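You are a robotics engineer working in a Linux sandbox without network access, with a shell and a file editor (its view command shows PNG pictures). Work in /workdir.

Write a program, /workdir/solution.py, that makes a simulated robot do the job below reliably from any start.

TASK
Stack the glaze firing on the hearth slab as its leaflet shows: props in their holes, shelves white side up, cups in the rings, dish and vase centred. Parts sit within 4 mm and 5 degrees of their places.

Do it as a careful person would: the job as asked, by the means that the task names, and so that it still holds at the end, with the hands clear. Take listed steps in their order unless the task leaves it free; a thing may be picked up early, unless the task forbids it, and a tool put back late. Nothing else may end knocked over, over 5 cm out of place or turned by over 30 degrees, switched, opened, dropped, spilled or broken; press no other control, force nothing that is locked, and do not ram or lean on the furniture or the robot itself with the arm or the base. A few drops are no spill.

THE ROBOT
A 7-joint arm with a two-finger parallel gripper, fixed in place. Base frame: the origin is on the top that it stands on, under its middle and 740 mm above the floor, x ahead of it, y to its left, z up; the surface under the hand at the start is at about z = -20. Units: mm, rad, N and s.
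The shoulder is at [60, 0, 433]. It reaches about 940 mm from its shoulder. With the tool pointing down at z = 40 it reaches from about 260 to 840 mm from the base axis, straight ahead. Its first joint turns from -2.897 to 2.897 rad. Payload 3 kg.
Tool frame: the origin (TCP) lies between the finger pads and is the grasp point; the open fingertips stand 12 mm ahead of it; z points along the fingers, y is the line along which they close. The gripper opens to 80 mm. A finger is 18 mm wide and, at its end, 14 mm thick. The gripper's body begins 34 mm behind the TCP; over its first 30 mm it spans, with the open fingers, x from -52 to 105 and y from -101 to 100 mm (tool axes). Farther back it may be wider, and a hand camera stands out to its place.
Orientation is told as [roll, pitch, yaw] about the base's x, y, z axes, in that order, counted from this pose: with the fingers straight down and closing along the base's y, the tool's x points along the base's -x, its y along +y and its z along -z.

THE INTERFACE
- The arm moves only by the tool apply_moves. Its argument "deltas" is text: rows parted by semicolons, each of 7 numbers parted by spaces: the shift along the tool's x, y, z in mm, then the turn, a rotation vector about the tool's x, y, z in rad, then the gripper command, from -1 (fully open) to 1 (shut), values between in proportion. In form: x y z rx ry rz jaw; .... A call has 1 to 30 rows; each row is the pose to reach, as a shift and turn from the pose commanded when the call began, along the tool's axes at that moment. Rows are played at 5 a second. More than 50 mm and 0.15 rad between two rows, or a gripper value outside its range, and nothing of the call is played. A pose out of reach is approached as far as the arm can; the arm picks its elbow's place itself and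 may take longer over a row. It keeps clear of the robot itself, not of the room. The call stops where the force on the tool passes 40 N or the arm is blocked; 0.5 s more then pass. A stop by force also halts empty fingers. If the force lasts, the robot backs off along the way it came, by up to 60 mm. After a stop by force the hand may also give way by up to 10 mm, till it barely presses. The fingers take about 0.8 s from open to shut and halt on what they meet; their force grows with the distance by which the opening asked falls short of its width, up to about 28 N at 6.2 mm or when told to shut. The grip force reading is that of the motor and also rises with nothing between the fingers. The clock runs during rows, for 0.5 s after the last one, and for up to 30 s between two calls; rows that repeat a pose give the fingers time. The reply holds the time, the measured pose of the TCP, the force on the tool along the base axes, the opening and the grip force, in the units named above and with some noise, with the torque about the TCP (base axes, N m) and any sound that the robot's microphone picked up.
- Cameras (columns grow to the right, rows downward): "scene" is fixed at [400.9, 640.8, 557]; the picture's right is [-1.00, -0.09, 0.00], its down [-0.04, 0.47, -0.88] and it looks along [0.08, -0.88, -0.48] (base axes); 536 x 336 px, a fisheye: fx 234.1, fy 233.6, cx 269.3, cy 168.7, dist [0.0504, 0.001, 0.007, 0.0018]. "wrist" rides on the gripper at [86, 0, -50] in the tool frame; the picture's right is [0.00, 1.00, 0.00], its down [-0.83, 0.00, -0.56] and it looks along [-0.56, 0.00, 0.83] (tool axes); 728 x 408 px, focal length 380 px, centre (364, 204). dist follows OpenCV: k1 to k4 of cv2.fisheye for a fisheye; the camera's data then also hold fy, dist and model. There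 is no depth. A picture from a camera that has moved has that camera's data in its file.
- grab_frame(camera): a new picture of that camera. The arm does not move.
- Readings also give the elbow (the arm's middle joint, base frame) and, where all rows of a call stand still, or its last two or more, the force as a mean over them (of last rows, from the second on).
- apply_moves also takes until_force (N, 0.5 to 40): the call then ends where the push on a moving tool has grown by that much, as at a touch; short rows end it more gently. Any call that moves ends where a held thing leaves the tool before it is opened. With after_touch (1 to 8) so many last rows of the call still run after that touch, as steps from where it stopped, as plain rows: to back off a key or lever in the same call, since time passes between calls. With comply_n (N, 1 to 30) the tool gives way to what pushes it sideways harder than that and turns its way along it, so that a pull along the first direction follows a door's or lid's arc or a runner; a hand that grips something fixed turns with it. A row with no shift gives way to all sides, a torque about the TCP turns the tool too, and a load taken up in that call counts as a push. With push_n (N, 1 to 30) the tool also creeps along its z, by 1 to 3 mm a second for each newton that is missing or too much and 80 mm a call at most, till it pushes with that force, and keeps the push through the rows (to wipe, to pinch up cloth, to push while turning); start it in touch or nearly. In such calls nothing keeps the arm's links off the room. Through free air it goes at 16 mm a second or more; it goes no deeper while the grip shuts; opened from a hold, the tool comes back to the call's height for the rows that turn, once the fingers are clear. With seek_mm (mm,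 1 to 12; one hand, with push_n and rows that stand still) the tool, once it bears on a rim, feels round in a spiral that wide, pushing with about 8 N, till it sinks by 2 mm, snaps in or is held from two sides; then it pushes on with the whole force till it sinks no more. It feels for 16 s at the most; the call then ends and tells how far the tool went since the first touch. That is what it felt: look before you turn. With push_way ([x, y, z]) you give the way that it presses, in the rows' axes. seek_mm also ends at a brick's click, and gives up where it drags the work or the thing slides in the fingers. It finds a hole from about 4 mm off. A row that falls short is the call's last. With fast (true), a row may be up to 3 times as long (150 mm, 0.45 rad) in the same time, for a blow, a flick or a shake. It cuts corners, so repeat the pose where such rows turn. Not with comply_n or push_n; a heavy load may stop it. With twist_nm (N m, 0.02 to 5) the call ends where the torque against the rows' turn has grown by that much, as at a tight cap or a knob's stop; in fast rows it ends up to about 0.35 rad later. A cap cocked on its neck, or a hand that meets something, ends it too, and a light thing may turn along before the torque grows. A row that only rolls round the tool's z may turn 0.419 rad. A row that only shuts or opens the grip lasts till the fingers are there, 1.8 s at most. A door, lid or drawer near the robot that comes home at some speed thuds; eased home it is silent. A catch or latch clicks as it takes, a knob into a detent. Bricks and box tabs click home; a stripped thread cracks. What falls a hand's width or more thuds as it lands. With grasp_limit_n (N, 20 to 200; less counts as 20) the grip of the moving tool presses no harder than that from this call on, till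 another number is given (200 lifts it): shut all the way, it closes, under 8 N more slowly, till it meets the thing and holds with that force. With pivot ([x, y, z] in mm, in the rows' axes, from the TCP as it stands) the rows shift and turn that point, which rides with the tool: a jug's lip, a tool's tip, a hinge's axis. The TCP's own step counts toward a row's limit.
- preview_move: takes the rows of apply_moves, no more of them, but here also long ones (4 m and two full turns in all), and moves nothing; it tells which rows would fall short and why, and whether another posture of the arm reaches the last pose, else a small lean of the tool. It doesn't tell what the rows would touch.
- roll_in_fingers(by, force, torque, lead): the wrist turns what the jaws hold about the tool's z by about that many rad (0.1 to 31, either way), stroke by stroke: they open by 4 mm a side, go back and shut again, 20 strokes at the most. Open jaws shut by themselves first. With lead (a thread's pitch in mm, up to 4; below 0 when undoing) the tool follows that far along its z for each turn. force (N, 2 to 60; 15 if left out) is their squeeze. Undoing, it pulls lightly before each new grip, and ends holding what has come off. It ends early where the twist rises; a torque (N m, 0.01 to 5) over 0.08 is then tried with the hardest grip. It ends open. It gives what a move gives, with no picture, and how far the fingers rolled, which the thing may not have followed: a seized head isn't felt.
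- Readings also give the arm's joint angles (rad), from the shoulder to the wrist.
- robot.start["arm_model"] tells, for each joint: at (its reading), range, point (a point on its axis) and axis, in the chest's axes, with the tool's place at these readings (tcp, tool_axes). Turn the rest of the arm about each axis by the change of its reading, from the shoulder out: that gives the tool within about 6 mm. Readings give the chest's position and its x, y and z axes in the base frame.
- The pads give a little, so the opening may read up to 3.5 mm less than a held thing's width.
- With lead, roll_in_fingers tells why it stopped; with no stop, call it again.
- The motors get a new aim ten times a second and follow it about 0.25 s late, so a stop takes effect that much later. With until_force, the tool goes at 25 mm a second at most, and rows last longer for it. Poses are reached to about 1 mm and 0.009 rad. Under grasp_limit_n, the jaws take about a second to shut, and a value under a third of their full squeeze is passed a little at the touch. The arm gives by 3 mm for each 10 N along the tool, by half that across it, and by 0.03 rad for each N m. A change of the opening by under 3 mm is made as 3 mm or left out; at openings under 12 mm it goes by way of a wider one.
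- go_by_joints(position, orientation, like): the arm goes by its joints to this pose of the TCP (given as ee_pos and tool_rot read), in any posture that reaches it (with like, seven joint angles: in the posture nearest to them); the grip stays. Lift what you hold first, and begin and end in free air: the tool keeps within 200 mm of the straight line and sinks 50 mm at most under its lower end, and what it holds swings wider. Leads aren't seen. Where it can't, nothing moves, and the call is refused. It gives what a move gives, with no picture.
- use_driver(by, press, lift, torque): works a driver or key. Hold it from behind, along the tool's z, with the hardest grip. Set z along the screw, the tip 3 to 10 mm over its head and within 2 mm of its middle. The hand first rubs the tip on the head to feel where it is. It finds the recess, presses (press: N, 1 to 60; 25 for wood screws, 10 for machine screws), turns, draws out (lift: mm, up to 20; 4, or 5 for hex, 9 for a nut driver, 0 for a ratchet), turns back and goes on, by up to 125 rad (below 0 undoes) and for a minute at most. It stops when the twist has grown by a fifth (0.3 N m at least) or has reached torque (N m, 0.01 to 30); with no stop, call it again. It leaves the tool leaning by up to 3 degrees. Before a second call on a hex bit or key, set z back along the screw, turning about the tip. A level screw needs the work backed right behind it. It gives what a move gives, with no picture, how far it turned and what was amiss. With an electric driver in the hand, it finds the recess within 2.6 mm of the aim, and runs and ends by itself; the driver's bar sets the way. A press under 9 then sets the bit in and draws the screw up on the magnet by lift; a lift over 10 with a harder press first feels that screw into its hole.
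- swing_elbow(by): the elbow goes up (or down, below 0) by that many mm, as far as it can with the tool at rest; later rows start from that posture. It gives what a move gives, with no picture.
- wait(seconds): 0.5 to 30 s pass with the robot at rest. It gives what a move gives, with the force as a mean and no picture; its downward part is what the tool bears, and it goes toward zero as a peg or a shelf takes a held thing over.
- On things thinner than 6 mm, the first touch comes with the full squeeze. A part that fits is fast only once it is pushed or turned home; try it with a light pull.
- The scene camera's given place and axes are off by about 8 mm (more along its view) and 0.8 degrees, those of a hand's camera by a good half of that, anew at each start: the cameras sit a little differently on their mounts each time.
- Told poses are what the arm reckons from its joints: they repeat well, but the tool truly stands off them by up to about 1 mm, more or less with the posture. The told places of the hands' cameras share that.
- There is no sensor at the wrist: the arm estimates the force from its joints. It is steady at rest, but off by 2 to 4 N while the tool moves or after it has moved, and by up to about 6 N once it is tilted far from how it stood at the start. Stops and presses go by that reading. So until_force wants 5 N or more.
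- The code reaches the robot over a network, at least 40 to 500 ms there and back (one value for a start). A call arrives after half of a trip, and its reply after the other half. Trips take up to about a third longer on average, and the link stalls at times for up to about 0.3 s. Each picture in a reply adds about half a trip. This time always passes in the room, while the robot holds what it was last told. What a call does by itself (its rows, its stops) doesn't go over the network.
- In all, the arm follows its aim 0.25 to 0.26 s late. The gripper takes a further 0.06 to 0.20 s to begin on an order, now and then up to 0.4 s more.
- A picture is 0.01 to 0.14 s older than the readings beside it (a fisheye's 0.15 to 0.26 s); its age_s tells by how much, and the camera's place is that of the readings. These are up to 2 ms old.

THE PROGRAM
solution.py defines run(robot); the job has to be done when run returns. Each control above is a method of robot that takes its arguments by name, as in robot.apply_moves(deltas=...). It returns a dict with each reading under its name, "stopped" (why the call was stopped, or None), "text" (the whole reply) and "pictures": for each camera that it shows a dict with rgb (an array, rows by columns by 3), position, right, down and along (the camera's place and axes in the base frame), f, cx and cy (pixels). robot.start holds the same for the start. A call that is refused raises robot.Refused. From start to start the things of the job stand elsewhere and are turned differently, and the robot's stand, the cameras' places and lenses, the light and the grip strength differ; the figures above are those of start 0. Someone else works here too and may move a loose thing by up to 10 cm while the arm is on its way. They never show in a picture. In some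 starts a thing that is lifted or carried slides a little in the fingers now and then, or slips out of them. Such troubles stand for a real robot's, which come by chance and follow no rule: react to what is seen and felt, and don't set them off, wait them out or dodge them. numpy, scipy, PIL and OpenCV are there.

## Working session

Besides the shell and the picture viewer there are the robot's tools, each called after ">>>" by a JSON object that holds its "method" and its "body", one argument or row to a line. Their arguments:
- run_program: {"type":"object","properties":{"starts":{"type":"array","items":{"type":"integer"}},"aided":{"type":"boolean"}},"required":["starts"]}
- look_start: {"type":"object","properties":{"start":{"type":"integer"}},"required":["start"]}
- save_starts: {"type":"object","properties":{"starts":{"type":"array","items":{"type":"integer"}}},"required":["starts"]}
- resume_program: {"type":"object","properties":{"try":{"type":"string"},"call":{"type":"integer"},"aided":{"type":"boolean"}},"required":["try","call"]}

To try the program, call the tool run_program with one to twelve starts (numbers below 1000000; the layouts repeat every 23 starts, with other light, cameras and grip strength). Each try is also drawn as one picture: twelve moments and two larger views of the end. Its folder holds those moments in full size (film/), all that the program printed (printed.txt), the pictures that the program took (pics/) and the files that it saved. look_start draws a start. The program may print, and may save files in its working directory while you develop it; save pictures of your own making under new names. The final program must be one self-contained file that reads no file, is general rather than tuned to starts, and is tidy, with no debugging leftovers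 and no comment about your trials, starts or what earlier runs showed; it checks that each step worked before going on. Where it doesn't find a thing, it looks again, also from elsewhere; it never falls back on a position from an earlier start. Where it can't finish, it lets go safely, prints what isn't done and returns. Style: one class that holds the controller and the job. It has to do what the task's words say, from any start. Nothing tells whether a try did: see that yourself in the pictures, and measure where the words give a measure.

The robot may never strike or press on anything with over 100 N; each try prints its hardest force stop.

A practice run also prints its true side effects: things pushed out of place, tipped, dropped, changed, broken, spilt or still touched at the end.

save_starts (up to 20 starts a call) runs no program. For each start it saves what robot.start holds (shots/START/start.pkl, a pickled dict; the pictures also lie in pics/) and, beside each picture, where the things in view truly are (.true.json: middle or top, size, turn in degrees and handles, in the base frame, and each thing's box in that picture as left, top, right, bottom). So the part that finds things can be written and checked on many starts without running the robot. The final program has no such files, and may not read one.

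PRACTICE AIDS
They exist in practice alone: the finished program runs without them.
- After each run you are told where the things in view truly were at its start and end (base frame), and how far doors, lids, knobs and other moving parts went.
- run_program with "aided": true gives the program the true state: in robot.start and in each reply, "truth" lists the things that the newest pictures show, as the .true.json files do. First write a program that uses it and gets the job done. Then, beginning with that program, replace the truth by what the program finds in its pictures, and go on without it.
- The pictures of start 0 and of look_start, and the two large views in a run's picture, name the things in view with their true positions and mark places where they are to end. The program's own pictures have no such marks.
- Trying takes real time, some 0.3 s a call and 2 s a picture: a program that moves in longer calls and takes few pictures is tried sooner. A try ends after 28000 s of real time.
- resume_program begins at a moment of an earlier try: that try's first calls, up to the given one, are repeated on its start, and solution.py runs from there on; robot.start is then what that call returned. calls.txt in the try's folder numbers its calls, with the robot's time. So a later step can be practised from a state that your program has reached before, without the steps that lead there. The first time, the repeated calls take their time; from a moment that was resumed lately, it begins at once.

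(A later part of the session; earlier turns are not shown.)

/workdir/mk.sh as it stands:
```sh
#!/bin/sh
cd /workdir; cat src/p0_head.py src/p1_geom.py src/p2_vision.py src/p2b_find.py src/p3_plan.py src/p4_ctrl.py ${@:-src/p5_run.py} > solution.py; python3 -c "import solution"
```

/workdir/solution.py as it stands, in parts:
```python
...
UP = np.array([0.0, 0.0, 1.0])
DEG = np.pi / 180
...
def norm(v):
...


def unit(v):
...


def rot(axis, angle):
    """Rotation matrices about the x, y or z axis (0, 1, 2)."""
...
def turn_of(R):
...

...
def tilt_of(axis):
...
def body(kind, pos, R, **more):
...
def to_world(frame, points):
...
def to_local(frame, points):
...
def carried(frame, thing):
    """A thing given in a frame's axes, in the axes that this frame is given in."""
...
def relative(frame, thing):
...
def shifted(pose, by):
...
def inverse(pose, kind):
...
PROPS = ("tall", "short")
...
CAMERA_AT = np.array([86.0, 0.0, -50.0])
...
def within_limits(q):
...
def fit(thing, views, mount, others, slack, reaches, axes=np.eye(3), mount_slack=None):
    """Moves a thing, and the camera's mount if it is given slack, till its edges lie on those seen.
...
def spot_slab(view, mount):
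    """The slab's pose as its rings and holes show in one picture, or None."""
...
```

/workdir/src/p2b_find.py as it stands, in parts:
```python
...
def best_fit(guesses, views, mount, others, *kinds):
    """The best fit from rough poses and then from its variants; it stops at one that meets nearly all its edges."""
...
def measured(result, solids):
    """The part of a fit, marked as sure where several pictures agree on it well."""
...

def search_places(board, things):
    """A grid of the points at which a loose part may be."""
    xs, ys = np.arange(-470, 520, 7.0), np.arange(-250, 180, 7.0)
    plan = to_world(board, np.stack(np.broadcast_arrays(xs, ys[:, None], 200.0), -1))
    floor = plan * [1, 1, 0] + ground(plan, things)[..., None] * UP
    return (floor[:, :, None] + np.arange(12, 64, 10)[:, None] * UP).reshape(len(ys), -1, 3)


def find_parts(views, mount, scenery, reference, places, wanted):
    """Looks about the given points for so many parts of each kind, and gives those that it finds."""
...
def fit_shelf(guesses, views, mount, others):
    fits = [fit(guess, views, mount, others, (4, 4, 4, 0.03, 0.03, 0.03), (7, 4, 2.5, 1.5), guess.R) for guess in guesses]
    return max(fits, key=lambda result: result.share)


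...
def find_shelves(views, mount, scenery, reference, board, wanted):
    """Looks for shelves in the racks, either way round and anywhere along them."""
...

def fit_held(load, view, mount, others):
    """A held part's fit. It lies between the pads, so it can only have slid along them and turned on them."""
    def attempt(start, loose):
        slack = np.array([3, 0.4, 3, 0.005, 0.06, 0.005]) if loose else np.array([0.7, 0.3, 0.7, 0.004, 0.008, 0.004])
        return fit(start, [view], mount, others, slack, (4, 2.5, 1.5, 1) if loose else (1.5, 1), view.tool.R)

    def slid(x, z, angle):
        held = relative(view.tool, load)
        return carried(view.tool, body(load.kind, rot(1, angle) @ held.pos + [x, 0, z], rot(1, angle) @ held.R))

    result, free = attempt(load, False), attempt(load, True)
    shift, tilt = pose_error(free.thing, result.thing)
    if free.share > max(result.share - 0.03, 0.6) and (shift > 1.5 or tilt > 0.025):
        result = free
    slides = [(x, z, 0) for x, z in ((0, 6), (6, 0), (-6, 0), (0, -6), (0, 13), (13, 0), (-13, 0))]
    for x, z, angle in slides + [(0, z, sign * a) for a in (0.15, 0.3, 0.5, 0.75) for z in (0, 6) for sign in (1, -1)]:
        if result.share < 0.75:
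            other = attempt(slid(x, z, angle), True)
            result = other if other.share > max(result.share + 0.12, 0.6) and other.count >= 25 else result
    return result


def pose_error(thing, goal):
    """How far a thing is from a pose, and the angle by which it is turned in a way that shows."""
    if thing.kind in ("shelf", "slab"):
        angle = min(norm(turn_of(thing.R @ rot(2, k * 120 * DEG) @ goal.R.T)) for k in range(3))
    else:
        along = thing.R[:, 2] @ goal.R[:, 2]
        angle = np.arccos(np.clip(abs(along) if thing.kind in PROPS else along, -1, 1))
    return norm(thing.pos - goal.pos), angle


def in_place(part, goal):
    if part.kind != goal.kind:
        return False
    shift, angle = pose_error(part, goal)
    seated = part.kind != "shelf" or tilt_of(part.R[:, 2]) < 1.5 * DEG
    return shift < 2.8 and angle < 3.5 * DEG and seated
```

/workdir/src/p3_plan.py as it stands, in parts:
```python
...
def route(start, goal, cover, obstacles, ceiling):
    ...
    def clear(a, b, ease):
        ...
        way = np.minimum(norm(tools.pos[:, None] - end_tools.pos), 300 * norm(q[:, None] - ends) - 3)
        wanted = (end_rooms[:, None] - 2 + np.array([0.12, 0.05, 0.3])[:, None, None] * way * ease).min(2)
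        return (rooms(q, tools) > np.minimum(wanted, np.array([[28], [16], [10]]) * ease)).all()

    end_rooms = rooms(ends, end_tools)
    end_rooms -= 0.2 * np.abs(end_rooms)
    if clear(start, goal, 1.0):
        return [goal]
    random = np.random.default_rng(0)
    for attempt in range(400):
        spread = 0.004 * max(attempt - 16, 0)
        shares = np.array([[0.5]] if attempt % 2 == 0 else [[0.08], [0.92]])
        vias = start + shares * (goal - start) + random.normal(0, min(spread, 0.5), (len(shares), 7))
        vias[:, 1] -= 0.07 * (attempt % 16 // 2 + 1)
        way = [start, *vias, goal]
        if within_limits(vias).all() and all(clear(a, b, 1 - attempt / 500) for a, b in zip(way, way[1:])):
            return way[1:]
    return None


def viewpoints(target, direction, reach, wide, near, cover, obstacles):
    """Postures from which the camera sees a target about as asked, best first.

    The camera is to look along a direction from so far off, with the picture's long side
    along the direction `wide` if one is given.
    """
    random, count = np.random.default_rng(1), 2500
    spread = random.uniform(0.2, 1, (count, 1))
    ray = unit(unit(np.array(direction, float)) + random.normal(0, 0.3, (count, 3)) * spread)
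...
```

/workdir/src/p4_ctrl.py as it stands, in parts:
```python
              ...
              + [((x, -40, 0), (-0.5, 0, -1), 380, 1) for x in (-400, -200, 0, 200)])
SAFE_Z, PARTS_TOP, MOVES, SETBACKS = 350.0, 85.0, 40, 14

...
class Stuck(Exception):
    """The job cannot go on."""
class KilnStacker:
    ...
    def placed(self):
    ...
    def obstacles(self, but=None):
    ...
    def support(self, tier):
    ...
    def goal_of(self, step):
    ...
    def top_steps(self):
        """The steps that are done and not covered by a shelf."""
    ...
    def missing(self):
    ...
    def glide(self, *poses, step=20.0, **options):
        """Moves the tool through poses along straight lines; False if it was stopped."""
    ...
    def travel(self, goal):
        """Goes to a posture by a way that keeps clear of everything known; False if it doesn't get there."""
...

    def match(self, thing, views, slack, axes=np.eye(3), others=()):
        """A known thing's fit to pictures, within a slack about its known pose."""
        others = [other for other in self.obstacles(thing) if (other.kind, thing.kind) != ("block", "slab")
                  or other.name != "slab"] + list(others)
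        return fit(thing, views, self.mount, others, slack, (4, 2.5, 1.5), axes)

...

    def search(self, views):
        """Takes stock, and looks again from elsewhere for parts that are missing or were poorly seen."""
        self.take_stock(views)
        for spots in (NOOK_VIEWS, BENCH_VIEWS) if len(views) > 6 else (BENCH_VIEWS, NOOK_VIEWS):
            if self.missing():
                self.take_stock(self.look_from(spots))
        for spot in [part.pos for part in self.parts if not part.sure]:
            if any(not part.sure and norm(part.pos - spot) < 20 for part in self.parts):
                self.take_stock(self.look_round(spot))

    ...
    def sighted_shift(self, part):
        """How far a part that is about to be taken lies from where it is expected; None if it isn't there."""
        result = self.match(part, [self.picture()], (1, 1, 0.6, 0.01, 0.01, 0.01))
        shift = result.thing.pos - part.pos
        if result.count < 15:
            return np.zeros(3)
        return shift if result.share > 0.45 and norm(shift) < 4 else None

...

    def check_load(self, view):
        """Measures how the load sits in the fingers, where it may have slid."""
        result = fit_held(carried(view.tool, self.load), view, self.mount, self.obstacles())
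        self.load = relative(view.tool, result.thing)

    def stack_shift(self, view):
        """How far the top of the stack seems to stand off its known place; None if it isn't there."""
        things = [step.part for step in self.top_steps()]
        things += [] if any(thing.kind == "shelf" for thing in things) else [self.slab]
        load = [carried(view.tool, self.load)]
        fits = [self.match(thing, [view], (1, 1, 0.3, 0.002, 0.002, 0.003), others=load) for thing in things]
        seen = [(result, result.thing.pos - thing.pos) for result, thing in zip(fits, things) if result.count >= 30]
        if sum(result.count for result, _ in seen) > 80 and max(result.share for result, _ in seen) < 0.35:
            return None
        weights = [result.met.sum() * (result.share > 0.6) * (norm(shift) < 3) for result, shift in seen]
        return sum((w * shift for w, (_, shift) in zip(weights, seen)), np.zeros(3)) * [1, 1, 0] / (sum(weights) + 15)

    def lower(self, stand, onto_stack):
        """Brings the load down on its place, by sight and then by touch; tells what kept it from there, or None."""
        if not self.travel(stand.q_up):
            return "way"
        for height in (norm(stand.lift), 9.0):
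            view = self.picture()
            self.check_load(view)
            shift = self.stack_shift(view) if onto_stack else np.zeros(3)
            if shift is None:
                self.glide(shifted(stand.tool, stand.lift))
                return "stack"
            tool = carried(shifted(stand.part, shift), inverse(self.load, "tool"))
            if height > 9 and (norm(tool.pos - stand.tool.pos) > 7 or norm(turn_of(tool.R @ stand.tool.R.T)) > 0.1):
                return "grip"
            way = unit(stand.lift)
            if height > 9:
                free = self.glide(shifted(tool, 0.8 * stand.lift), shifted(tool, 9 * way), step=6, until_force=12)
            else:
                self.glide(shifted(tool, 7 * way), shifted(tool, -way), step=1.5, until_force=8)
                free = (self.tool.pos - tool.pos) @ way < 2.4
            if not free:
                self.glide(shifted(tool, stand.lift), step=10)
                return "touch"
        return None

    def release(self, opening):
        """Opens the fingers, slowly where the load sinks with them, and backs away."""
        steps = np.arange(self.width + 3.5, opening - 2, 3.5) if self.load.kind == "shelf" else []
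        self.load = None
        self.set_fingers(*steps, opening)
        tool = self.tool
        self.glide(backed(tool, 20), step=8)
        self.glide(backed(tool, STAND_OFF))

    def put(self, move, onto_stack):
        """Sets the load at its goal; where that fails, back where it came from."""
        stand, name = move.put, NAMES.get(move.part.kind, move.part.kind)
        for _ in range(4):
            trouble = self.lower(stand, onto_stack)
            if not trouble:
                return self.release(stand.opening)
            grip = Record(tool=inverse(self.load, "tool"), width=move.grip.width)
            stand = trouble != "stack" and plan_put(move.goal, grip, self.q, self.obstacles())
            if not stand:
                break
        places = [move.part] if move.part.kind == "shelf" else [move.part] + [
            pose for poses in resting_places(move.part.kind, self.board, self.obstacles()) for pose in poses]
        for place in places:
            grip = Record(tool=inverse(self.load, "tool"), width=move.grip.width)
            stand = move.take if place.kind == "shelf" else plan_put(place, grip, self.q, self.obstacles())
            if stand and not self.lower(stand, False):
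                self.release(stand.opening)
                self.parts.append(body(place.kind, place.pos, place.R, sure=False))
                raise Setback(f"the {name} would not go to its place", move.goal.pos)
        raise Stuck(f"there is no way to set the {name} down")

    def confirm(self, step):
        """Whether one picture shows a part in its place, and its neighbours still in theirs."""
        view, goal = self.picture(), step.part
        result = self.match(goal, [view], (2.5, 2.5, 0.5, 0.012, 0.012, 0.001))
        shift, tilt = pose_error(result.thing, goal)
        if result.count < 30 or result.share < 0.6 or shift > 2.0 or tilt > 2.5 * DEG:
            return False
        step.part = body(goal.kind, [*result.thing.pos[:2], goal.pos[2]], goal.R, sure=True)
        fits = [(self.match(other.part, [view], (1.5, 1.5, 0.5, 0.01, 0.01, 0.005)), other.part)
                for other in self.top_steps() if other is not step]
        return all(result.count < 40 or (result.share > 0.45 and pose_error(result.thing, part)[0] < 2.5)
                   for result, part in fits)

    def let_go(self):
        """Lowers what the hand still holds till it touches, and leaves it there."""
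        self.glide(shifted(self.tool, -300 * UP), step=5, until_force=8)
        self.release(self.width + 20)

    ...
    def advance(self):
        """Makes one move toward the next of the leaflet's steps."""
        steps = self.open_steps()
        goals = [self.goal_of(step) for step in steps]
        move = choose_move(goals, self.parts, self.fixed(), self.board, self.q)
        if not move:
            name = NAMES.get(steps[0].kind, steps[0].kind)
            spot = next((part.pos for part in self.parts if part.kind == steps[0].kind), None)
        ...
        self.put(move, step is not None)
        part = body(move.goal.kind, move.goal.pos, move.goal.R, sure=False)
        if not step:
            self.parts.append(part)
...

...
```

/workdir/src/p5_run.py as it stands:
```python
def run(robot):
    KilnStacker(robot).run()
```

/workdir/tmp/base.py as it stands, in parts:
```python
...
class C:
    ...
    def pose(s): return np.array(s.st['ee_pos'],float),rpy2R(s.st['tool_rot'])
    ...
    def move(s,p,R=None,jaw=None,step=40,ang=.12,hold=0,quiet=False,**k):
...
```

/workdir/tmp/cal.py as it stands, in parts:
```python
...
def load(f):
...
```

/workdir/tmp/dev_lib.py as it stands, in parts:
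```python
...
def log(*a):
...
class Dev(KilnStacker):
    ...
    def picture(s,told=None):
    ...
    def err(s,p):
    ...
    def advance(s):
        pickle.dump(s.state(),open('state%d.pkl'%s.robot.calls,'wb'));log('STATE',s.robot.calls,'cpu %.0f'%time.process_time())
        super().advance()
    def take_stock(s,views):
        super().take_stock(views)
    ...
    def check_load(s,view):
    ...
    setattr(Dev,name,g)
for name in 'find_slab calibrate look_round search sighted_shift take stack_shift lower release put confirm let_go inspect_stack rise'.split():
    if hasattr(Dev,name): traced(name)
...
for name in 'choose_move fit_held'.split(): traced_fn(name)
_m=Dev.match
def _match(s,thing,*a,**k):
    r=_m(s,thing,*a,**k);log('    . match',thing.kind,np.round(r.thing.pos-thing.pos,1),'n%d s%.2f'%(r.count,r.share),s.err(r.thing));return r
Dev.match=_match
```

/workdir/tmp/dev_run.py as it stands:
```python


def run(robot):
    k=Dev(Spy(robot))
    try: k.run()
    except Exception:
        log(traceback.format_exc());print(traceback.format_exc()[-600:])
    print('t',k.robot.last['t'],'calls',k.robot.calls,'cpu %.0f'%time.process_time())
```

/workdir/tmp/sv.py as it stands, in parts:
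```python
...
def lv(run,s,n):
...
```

```bash
cd /workdir && cp -r src src_v1 && python3 - <<'EOF'
import re
p='src/p4_ctrl.py';s=open(p).read()
a=s.index('    def match(self');b=s.index('    def search(self')
s=s[:a]+'''    def match(self, thing, views, slack):
        """A known thing's fit to pictures, within a slack about its known pose."""
        others = [other for other in self.obstacles(thing)
                  if thing is not self.slab or other.kind != "block" or other.name != "slab"]
        others += [carried(views[0].tool, self.load)] if self.load else []
        return fit(thing, views, self.mount, others, slack, (4, 2.5, 1.5))

    def stands(self, thing, views):
        """Whether pictures show a known thing in its known place; None if they show too little of it."""
        result = self.match(thing, close_to(thing, views), (2, 2, 0.2, 0.015, 0.015, 0.02))
        shift, angle = pose_error(result.thing, thing)
        if result.count < 40:
            return None
        return bool(result.share > 0.55 and shift < 3 and angle < (1.7 if thing.kind == "shelf" else 4) * DEG)

    def aligned(self, view):
        """A picture with its place corrected by the slab, where that shows."""
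        result = self.match(self.slab, [view], (2, 2, 0.1, 0.0005, 0.0005, 0.002))
        if result.count < 18 or result.share < 0.8 or not close_to(self.slab, [view]):
            return view
        return Record(**{**vars(view), "tool": shifted(view.tool, self.slab.pos - result.thing.pos)})

    def check_slab(self, views):
        """Follows the slab, if it has been shifted."""
        if self.stands(self.slab, views) is not False:
            return
        guesses = [self.slab, *filter(None, (spot_slab(view, self.mount) for view in views))]
        others = self.placed() + self.parts
        result = max((fit(guess, views, self.mount, others, (8, 8, 0.05, 0.001, 0.001, 0.06), (12, 8, 4, 2.5, 1.5))
                      for guess in guesses), key=lambda entry: entry.met.sum())
        if result.count > 60 and result.share > 0.65:
            self.slab = result.thing

    def remeasure(self, part, views):
        """A part as pictures show it now: as it was if they agree or show too little of it, None if it has gone."""
        if part.sure and self.stands(part, views) is not False:
            return part
        others, views = self.obstacles(part), close_to(part, views)
        if part.kind == "shelf":
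            result = fit_shelf([part], views, self.mount, others)
        else:
            result = best_fit([part], views, self.mount, others, part.kind)
        if result.count < 40:
            return doubted(part)
        if result.share < 0.55:
            return None
        return measured(result, others) if len(result.edges) > 1 else doubted(part)

    def take_stock(self, views):
        """Brings what is known of the slab, the stack and the loose parts up to date with new pictures."""
        self.check_slab(views)
        views = [self.aligned(view) for view in views]
        for step in self.steps[::-1]:
            if any(step is top for top in self.top_steps()) and self.stands(step.part, views) is False:
                for other in self.steps:
                    if other.part and (other is step or (step.kind == "shelf" and other.tier > step.tier)):
                        self.parts.append(doubted(other.part))
                        other.part = None
        for part in list(self.parts):
            now = self.remeasure(part, views)
            self.parts = [other for other in self.parts if other is not part] + ([now] if now else [])
        if "shelf" in self.missing():
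            self.parts += find_shelves(views, self.mount, self.obstacles(), self.reference, self.board,
                                       self.missing()["shelf"])
        if set(self.missing()) - {"shelf"}:
            self.parts += find_parts(views, self.mount, self.obstacles(), self.reference,
                                     search_places(self.board, self.obstacles()), self.missing())
        for step in self.steps:
            if not step.part and self.support(step.tier):
                step.part = next((part for part in self.parts if in_place(part, self.goal_of(step))), None)
                self.parts = [part for part in self.parts if part is not step.part]

'''+s[b:]
s=s.replace("self.match(part, [self.picture()], (1, 1, 0.6, 0.01, 0.01, 0.01))","self.match(part, [self.picture()], (1, 1, 0.1, 0.005, 0.005, 0.005))")
a=s.index('    def check_load(self');b=s.index('    def release(self')
s=s[:a]+'''    def check_load(self, view):
        """Measures how the load sits in the fingers, where it may have slid."""
        result = fit_held(carried(view.tool, self.load), view, self.mount, self.obstacles())
        self.load = relative(view.tool, result.thing)

    def stack_shift(self, view, spot):
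        """How far a spot on top of the stack seems to lie off its known place; None if the stack isn't there."""
        things = [step.part for step in self.top_steps() if step.kind in ("shelf", *PROPS)]
        things += [] if any(thing.kind == "shelf" for thing in things) else [self.slab]
        fits = [(thing, self.match(thing, [view], (1, 1, 0.2, 0.001, 0.001, 0.008))) for thing in things]
        fits = [(thing, result) for thing, result in fits if result.count >= 15]
        if sum(result.count for _, result in fits) > 80 and max(result.share for _, result in fits) < 0.35:
            return None
        total, weights = np.zeros(3), 10.0
        for thing, result in fits:
            shift = to_world(result.thing, to_local(thing, spot)) - spot
            weight = result.met.sum() * (result.share > 0.6) * (norm(shift) < 3.5)
            total, weights = total + weight * shift, weights + weight
        return total * [1, 1, 0] / weights

    def touch_down(self, tool, way):
        """Lowers the load from just above till it touches; gives how far short of the tool's pose that was."""
        self.glide(shifted(tool, 7 * way), shifted(tool, -1.5 * way), step=1.5, until_force=8)
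        return (self.tool.pos - tool.pos) @ way

    def feel_for_hole(self, tool, early):
        """Sets a prop down at spots along the way it may have slid, till its peg sinks; False if it never does."""
        along, best = unit(np.cross(tool.R[:, 1], UP)), tool
        for offset in (4.5, -4.5, 9, -9):
            self.glide(shifted(self.tool, 5 * UP), step=5)
            spot = shifted(tool, offset * along + max(early - 6, 0) * UP)
            self.glide(shifted(spot, 10 * UP), step=5, until_force=10)
            height = self.touch_down(spot, UP) + max(early - 6, 0)
            if height < max(SEATED, early - 2.8):
                return True
            if height > early + 2.8 and offset == 4.5:
                self.glide(shifted(self.tool, 5 * UP), shifted(best, (height + 5) * UP), step=5)
                return self.touch_down(shifted(best, early * UP), UP) < 1.5
        return False

    def lower(self, stand, onto_stack):
        """Brings the load down on its place, by sight and then by touch; tells what kept it from there, or None."""
        if not self.travel(stand.q_up):
            return "way"
        way, kind = unit(stand.lift), self.load.kind
        for high in (True, False):
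            view = self.picture()
            self.check_load(view)
            shift = self.stack_shift(view, stand.part.pos) if onto_stack else np.zeros(3)
            tool = carried(shifted(stand.part, 0 if shift is None else shift), inverse(self.load, "tool"))
            if shift is None:
                trouble = "stack"
            elif norm(tool.pos - stand.tool.pos) > 7 or norm(turn_of(tool.R @ stand.tool.R.T)) > 0.1:
                trouble = "grip"
            elif high:
                free = self.glide(shifted(tool, 0.8 * stand.lift), shifted(tool, 10 * way), step=6, until_force=12)
                trouble = None if free else "touch"
            else:
                early = self.touch_down(tool, way)
                pegged = onto_stack and kind in ("shelf", *PROPS)
                seated = early < (SEATED if pegged else 7) or (pegged and kind in PROPS and self.feel_for_hole(tool, early))
                trouble = None if seated else "touch"
            if trouble:
                self.glide(shifted(self.tool, max((stand.tool.pos + stand.lift - self.tool.pos) @ way, 0) * way), step=10)
                return trouble
        return None

'''+s[b:]
a=s.index('    def confirm(self');b=s.index('    def let_go(self')
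s=s[:a]+'''    def confirm(self, step):
        """Whether one picture shows a part in its place, and its neighbours still in theirs."""
        views = [self.aligned(self.picture())]
        return self.stands(step.part, views) and all(self.stands(other.part, views) is not False
                                                     for other in self.top_steps() if other is not step)

'''+s[b:]
s=s.replace("SAFE_Z, PARTS_TOP, MOVES, SETBACKS = 350.0, 85.0, 40, 14","SAFE_Z, PARTS_TOP, SEATED, MOVES, SETBACKS = 350.0, 85.0, 2.4, 40, 14")
s=s.replace('''        part = body(move.goal.kind, move.goal.pos, move.goal.R, sure=False)
''','''        part = doubted(move.goal)
''')
s=s.replace("self.parts.append(body(place.kind, place.pos, place.R, sure=False))","self.parts.append(doubted(place))")
open(p,'w').write(s)

p='src/p2b_find.py';s=open(p).read()
s=s.replace('''def search_places(''','''def doubted(part):
    return body(part.kind, part.pos, part.R, sure=False)


def close_to(thing, views):
    return [view for view in views if norm(to_world(view.tool, CAMERA_AT) - thing.pos) < 480]


def search_places(''')
s=s.replace('''    fits = [fit(guess, views, mount, others, (4, 4, 4, 0.03, 0.03, 0.03), (7, 4, 2.5, 1.5), guess.R) for guess in guesses]
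''','''    fits = [fit(guess, views, mount, others, (4, 4, 4, 0.03, 0.03, 0.03), reaches, guess.R)
            for guess in guesses for reaches in ((3, 2, 1.5), (7, 4, 2.5, 1.5))]
''')
a=s.index('def fit_held(');b=s.index('def pose_error(')
s=s[:a]+'''def fit_held(load, view, mount, others):
    """A held part's fit. It lies between the pads, so it can only have slid along them and turned on them."""
    def attempt(x, z, angle, shift_slack, turn_slack):
        held = relative(view.tool, load)
        start = carried(view.tool, body(load.kind, rot(1, angle) @ held.pos + [x, 0, z], rot(1, angle) @ held.R))
        slack = (shift_slack, 0.3, shift_slack, 0.003, turn_slack, 0.003)
        return fit(start, [view], mount, others, slack, (3, 2, 1.2), view.tool.R)

    result, free = attempt(0, 0, 0, 0.3, 0.003), attempt(0, 0, 0, 3, 0.003)
    if free.share > max(result.share - 0.03, 0.7) and norm(free.thing.pos - load.pos) > 3:
        result = free
    if result.share < 0.55 and result.count >= 15:
        shifts = [(x, z) for x in (0, 5, -5, 10, -10) for z in (0, 5, -5, 10)]
        fits = [(attempt(x, z, angle, 3, 0.06), abs(angle)) for x, z in shifts for angle in (0, 0.15, -0.15)]
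        best = max(fits, key=lambda entry: entry[0].share - 0.5 * entry[1] - 0.005 * norm(entry[0].thing.pos - load.pos))[0]
        if best.share > 0.8 and best.count >= 15:
            result = best
    return result


'''+s[b:]
s=s.replace('''    seated = part.kind != "shelf" or tilt_of(part.R[:, 2]) < 1.5 * DEG
    return shift < 2.8 and angle < 3.5 * DEG and seated''','''    return part.sure and shift < 3 and angle < (1.7 if part.kind == "shelf" else 4) * DEG''')
open(p,'w').write(s)

p='src/p3_plan.py';s=open(p).read()
a=s.index('    random = np.random.default_rng(0)\n    for attempt in range(400)');b=s.index('def viewpoints(')
s=s[:a]+'''    random = np.random.default_rng(0)
    detours = [([0.5], [k]) for k in range(1, 9)] + [([0.08, 0.92], ks) for ks in itertools.product(range(9), repeat=2)]
    detours.sort(key=lambda detour: np.mean(detour[1]) + 0.3 * len(detour[1]))
    for stray, (shares, lifts) in itertools.product((0, 0.1, 0.2, 0.35, 0.5), detours):
        vias = start + np.outer(shares, goal - start) + random.normal(0, stray, (len(shares), 7))
        vias[:, 1] -= 0.07 * np.array(lifts)
        way = [start, *vias, goal]
        if within_limits(vias).all() and all(clear(a, b, 1 - 1.5 * stray) for a, b in zip(way, way[1:])):
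            return way[1:]
    return None


'''+s[b:]
open(p,'w').write(s)

p='tmp/dev_lib.py';s=open(p).read()
s=s.replace("for name in 'find_slab calibrate","for name in 'touch_down feel_for_hole find_slab calibrate")
s=s.replace("        super().advance()\n","        if s.robot.calls>900: raise Stuck('dev limit')\n        super().advance()\n")
s=s.replace('''_m=Dev.match
def _match(s,thing,*a,**k):
    r=_m(s,thing,*a,**k);log(''','''_m=Dev.match
def _match(s,thing,*a,**k):
    r=_m(s,thing,*a,**k)
    if r.count: log(''').replace("s.err(r.thing));return r","s.err(r.thing))\n    return r")
open(p,'w').write(s)
EOF
./mk.sh; cat > tmp/t32.py <<'EOF'
# replay the recorded inspections through take_stock
import sys,re;sys.path.insert(0,'/workdir/tmp');sys.path.insert(0,'/workdir')
from sv import lv
import time,pickle
exec(open('/workdir/solution.py').read())
np.set_printoptions(precision=2,suppress=True,linewidth=170)
def mk(st):
    k=KilnStacker.__new__(KilnStacker);k.__dict__.update(vars(st));return k
if __name__=='__main__':
  run=sys.argv[1]
  for s in sys.argv[2:]:
    L=open(f'runs/{run}_start{s}/log.txt').read().split('\n');cnt=0;out=[]
    for i,l in enumerate(L):
        if '> inspect_stack' in l and cnt<5:
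            m=next(re.search(r'< look_round \[(.*)\]',x) for x in L[i:] if '< look_round' in x);cnt+=1
            V=[lv(run,s,int(a[1:])) for a in m.group(1).split()];k=mk(V[-1].st);n=len(k.placed());t=time.time();k.take_stock(V)
            out.append('v%d %d->%d miss%s unsure%s %.0fs'%(V[0].n,n,len(k.placed()),k.missing(),[p.kind for p in k.parts if not p.sure],time.time()-t))
        if '> confirm' in l:
            m=next(re.search(r'pic v(\d+)',x) for x in L[i:] if 'pic v' in x);v=lv(run,s,int(m.group(1)));k=mk(v.st);k.picture=lambda:v
            out.append(str(k.confirm([x for x in k.steps if x.part and not x.part.sure][-1]))[0])
    print(s,' '.join(out))
EOF
export OMP_NUM_THREADS=1; python3 tmp/t32.py 016 1 3 7 9 13
```

```text
1 T T T F v69 4->3 miss{} unsure[] 1s T T v95 6->6 miss{} unsure[] 0s v111 7->7 miss{} unsure[] 0s T T T v136 11->11 miss{} unsure[] 0s v143 12->12 miss{} unsure[] 0s
3 T T T T T v52 6->6 miss{} unsure[] 0s v59 7->7 miss{} unsure[] 0s T T T v81 11->11 miss{} unsure[] 0s v98 11->11 miss{} unsure[] 0s v112 11->11 miss{} unsure[] 0s T T
7 T T T T T v48 6->6 miss{} unsure[] 0s v58 7->7 miss{} unsure[] 0s T T T v88 11->11 miss{} unsure[] 0s v105 11->11 miss{} unsure[] 0s v119 11->11 miss{} unsure[] 0s
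9 T T T T T v48 6->6 miss{} unsure[] 0s v58 7->7 miss{} unsure[] 0s T T T v80 11->11 miss{} unsure[] 0s v103 11->11 miss{} unsure[] 0s v120 11->11 miss{} unsure[] 0s F T
13 T T T T T v48 6->6 miss{} unsure[] 0s v55 7->7 miss{} unsure[] 0s
```

```bash
cd /workdir && n=$(grep -n "pic v68" runs/016_start1/log.txt | head -1 | cut -d: -f1); sed -n "$((n-22)),+42p" runs/016_start1/log.txt | grep -v "wait\|stack_shift\|pic v\|joints" | cut -c1-140;  python3 tmp/sv.py 016 1 2 0.7 66 67 68 69
```

```text
    . match tall [ 0.4 -0.9 -0.1] n47 s0.95 [-0.7 -0.1 -0.1]t0
    . match tall [ 0.2 -0.7 -0.1] n91 s0.95 [-0.1  0.2 -0.2]t0
    . match slab [ 0.2 -0.7 -0.2] n82 s1.00 [ 3.1  3.  11.7]t0
      #274 t517.6 moves7 [550.7 275.5  54.2] w42.5 F [-1.1 -2.5  0.4]   
    . fit_held fit cup[549.8 279.5  45.8][-0.02  0.05  1.  ] n47 s0.98 0.0s
   load cup[-5.3 -0.   7.4][ 0.92 -0.01 -0.39] change [0.56 0.05] err [-0.2 -1.5 -0.2]t4
    . match tall [ 0.3 -1.  -0.2] n44 s0.92 [-0.7 -0.4 -0.2]t180
    . match tall [ 0.5 -0.9 -0.2] n55 s0.98 [-0.6 -0.1 -0.2]t0
    . match tall [ 0.2 -0.7 -0.1] n47 s1.00 [-0.1  0.1 -0.1]t0
    . match slab [ 0.3 -0.8 -0.3] n77 s1.00 [ 3.1  2.9 11.7]t0
      #277 t521.9 moves8 [550.2 276.   47.3] w42.5 F [ 2.2 -2.4  2.2] stopped in row 8: the force on the tool changed by as much as was aske
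 > release 54.44233009682352
      #278 t523.0 moves1 [550.4 276.   47.6] w54.6 F [ 2.7 -2.   3. ]   
      #279 t524.4 moves3 [554.7 258.   54.3] w54.6 F [-0.2 -3.6 -0.7]   
      #280 t525.7 moves3 [567.1 213.   75.7] w54.6 F [ 1.4 -2.7 -0.3]   
> confirm rec
    . match cup [ 0.1 -0.5 -0.1] n99 s0.50 [-0.  -5.2  0.4]t0
< confirm False
> inspect_stack
 > look_round [536.85 325.68  51.99] 270
      #283 t528.5 moves1 [567.1 213.3  75.5] w79.6 F [ 1.4 -2.7 -0.3]   
 < look_round [v69 v70 v71]
 > search [v69 v70 v71]
    . match slab [ 0.1  0.  -0. ] n297 s1.00 [ 3.   3.7 12. ]t0
   stock slab slab[536.8 325.7  17. ][0. 0. 1.] placed [('tall', '[-0.8  0.6 -0. ]t180'), ('tall', '[-0.7  0.9 -0. ]t0'), ('tall', '[-0.2  1
      shelf[300.9 493.2  70.9][0.7  0.69 0.17] s1.00 False [-1.1  0.2 -0.1]t80
      shelf[241.2 432.6  71.4][0.7  0.7  0.17] s0.92 True [-0.8 -0.4  0.4]t80
```

View /workdir/tmp/m1.png

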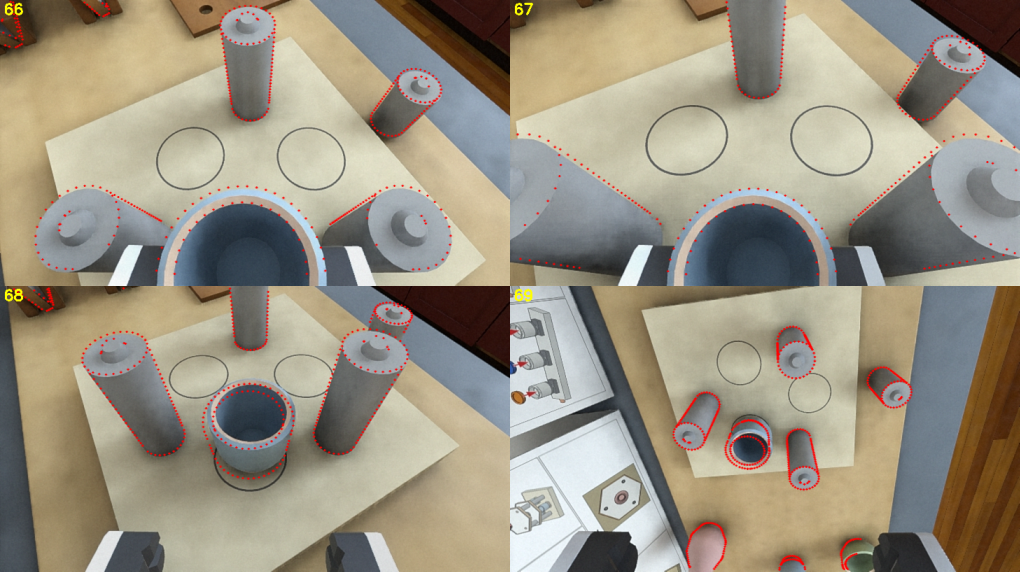

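```bash
cd /workdir && ./mk.sh tmp/dev_lib.py tmp/dev_run.py; rm -f log.txt
```

```text
(no output)
```

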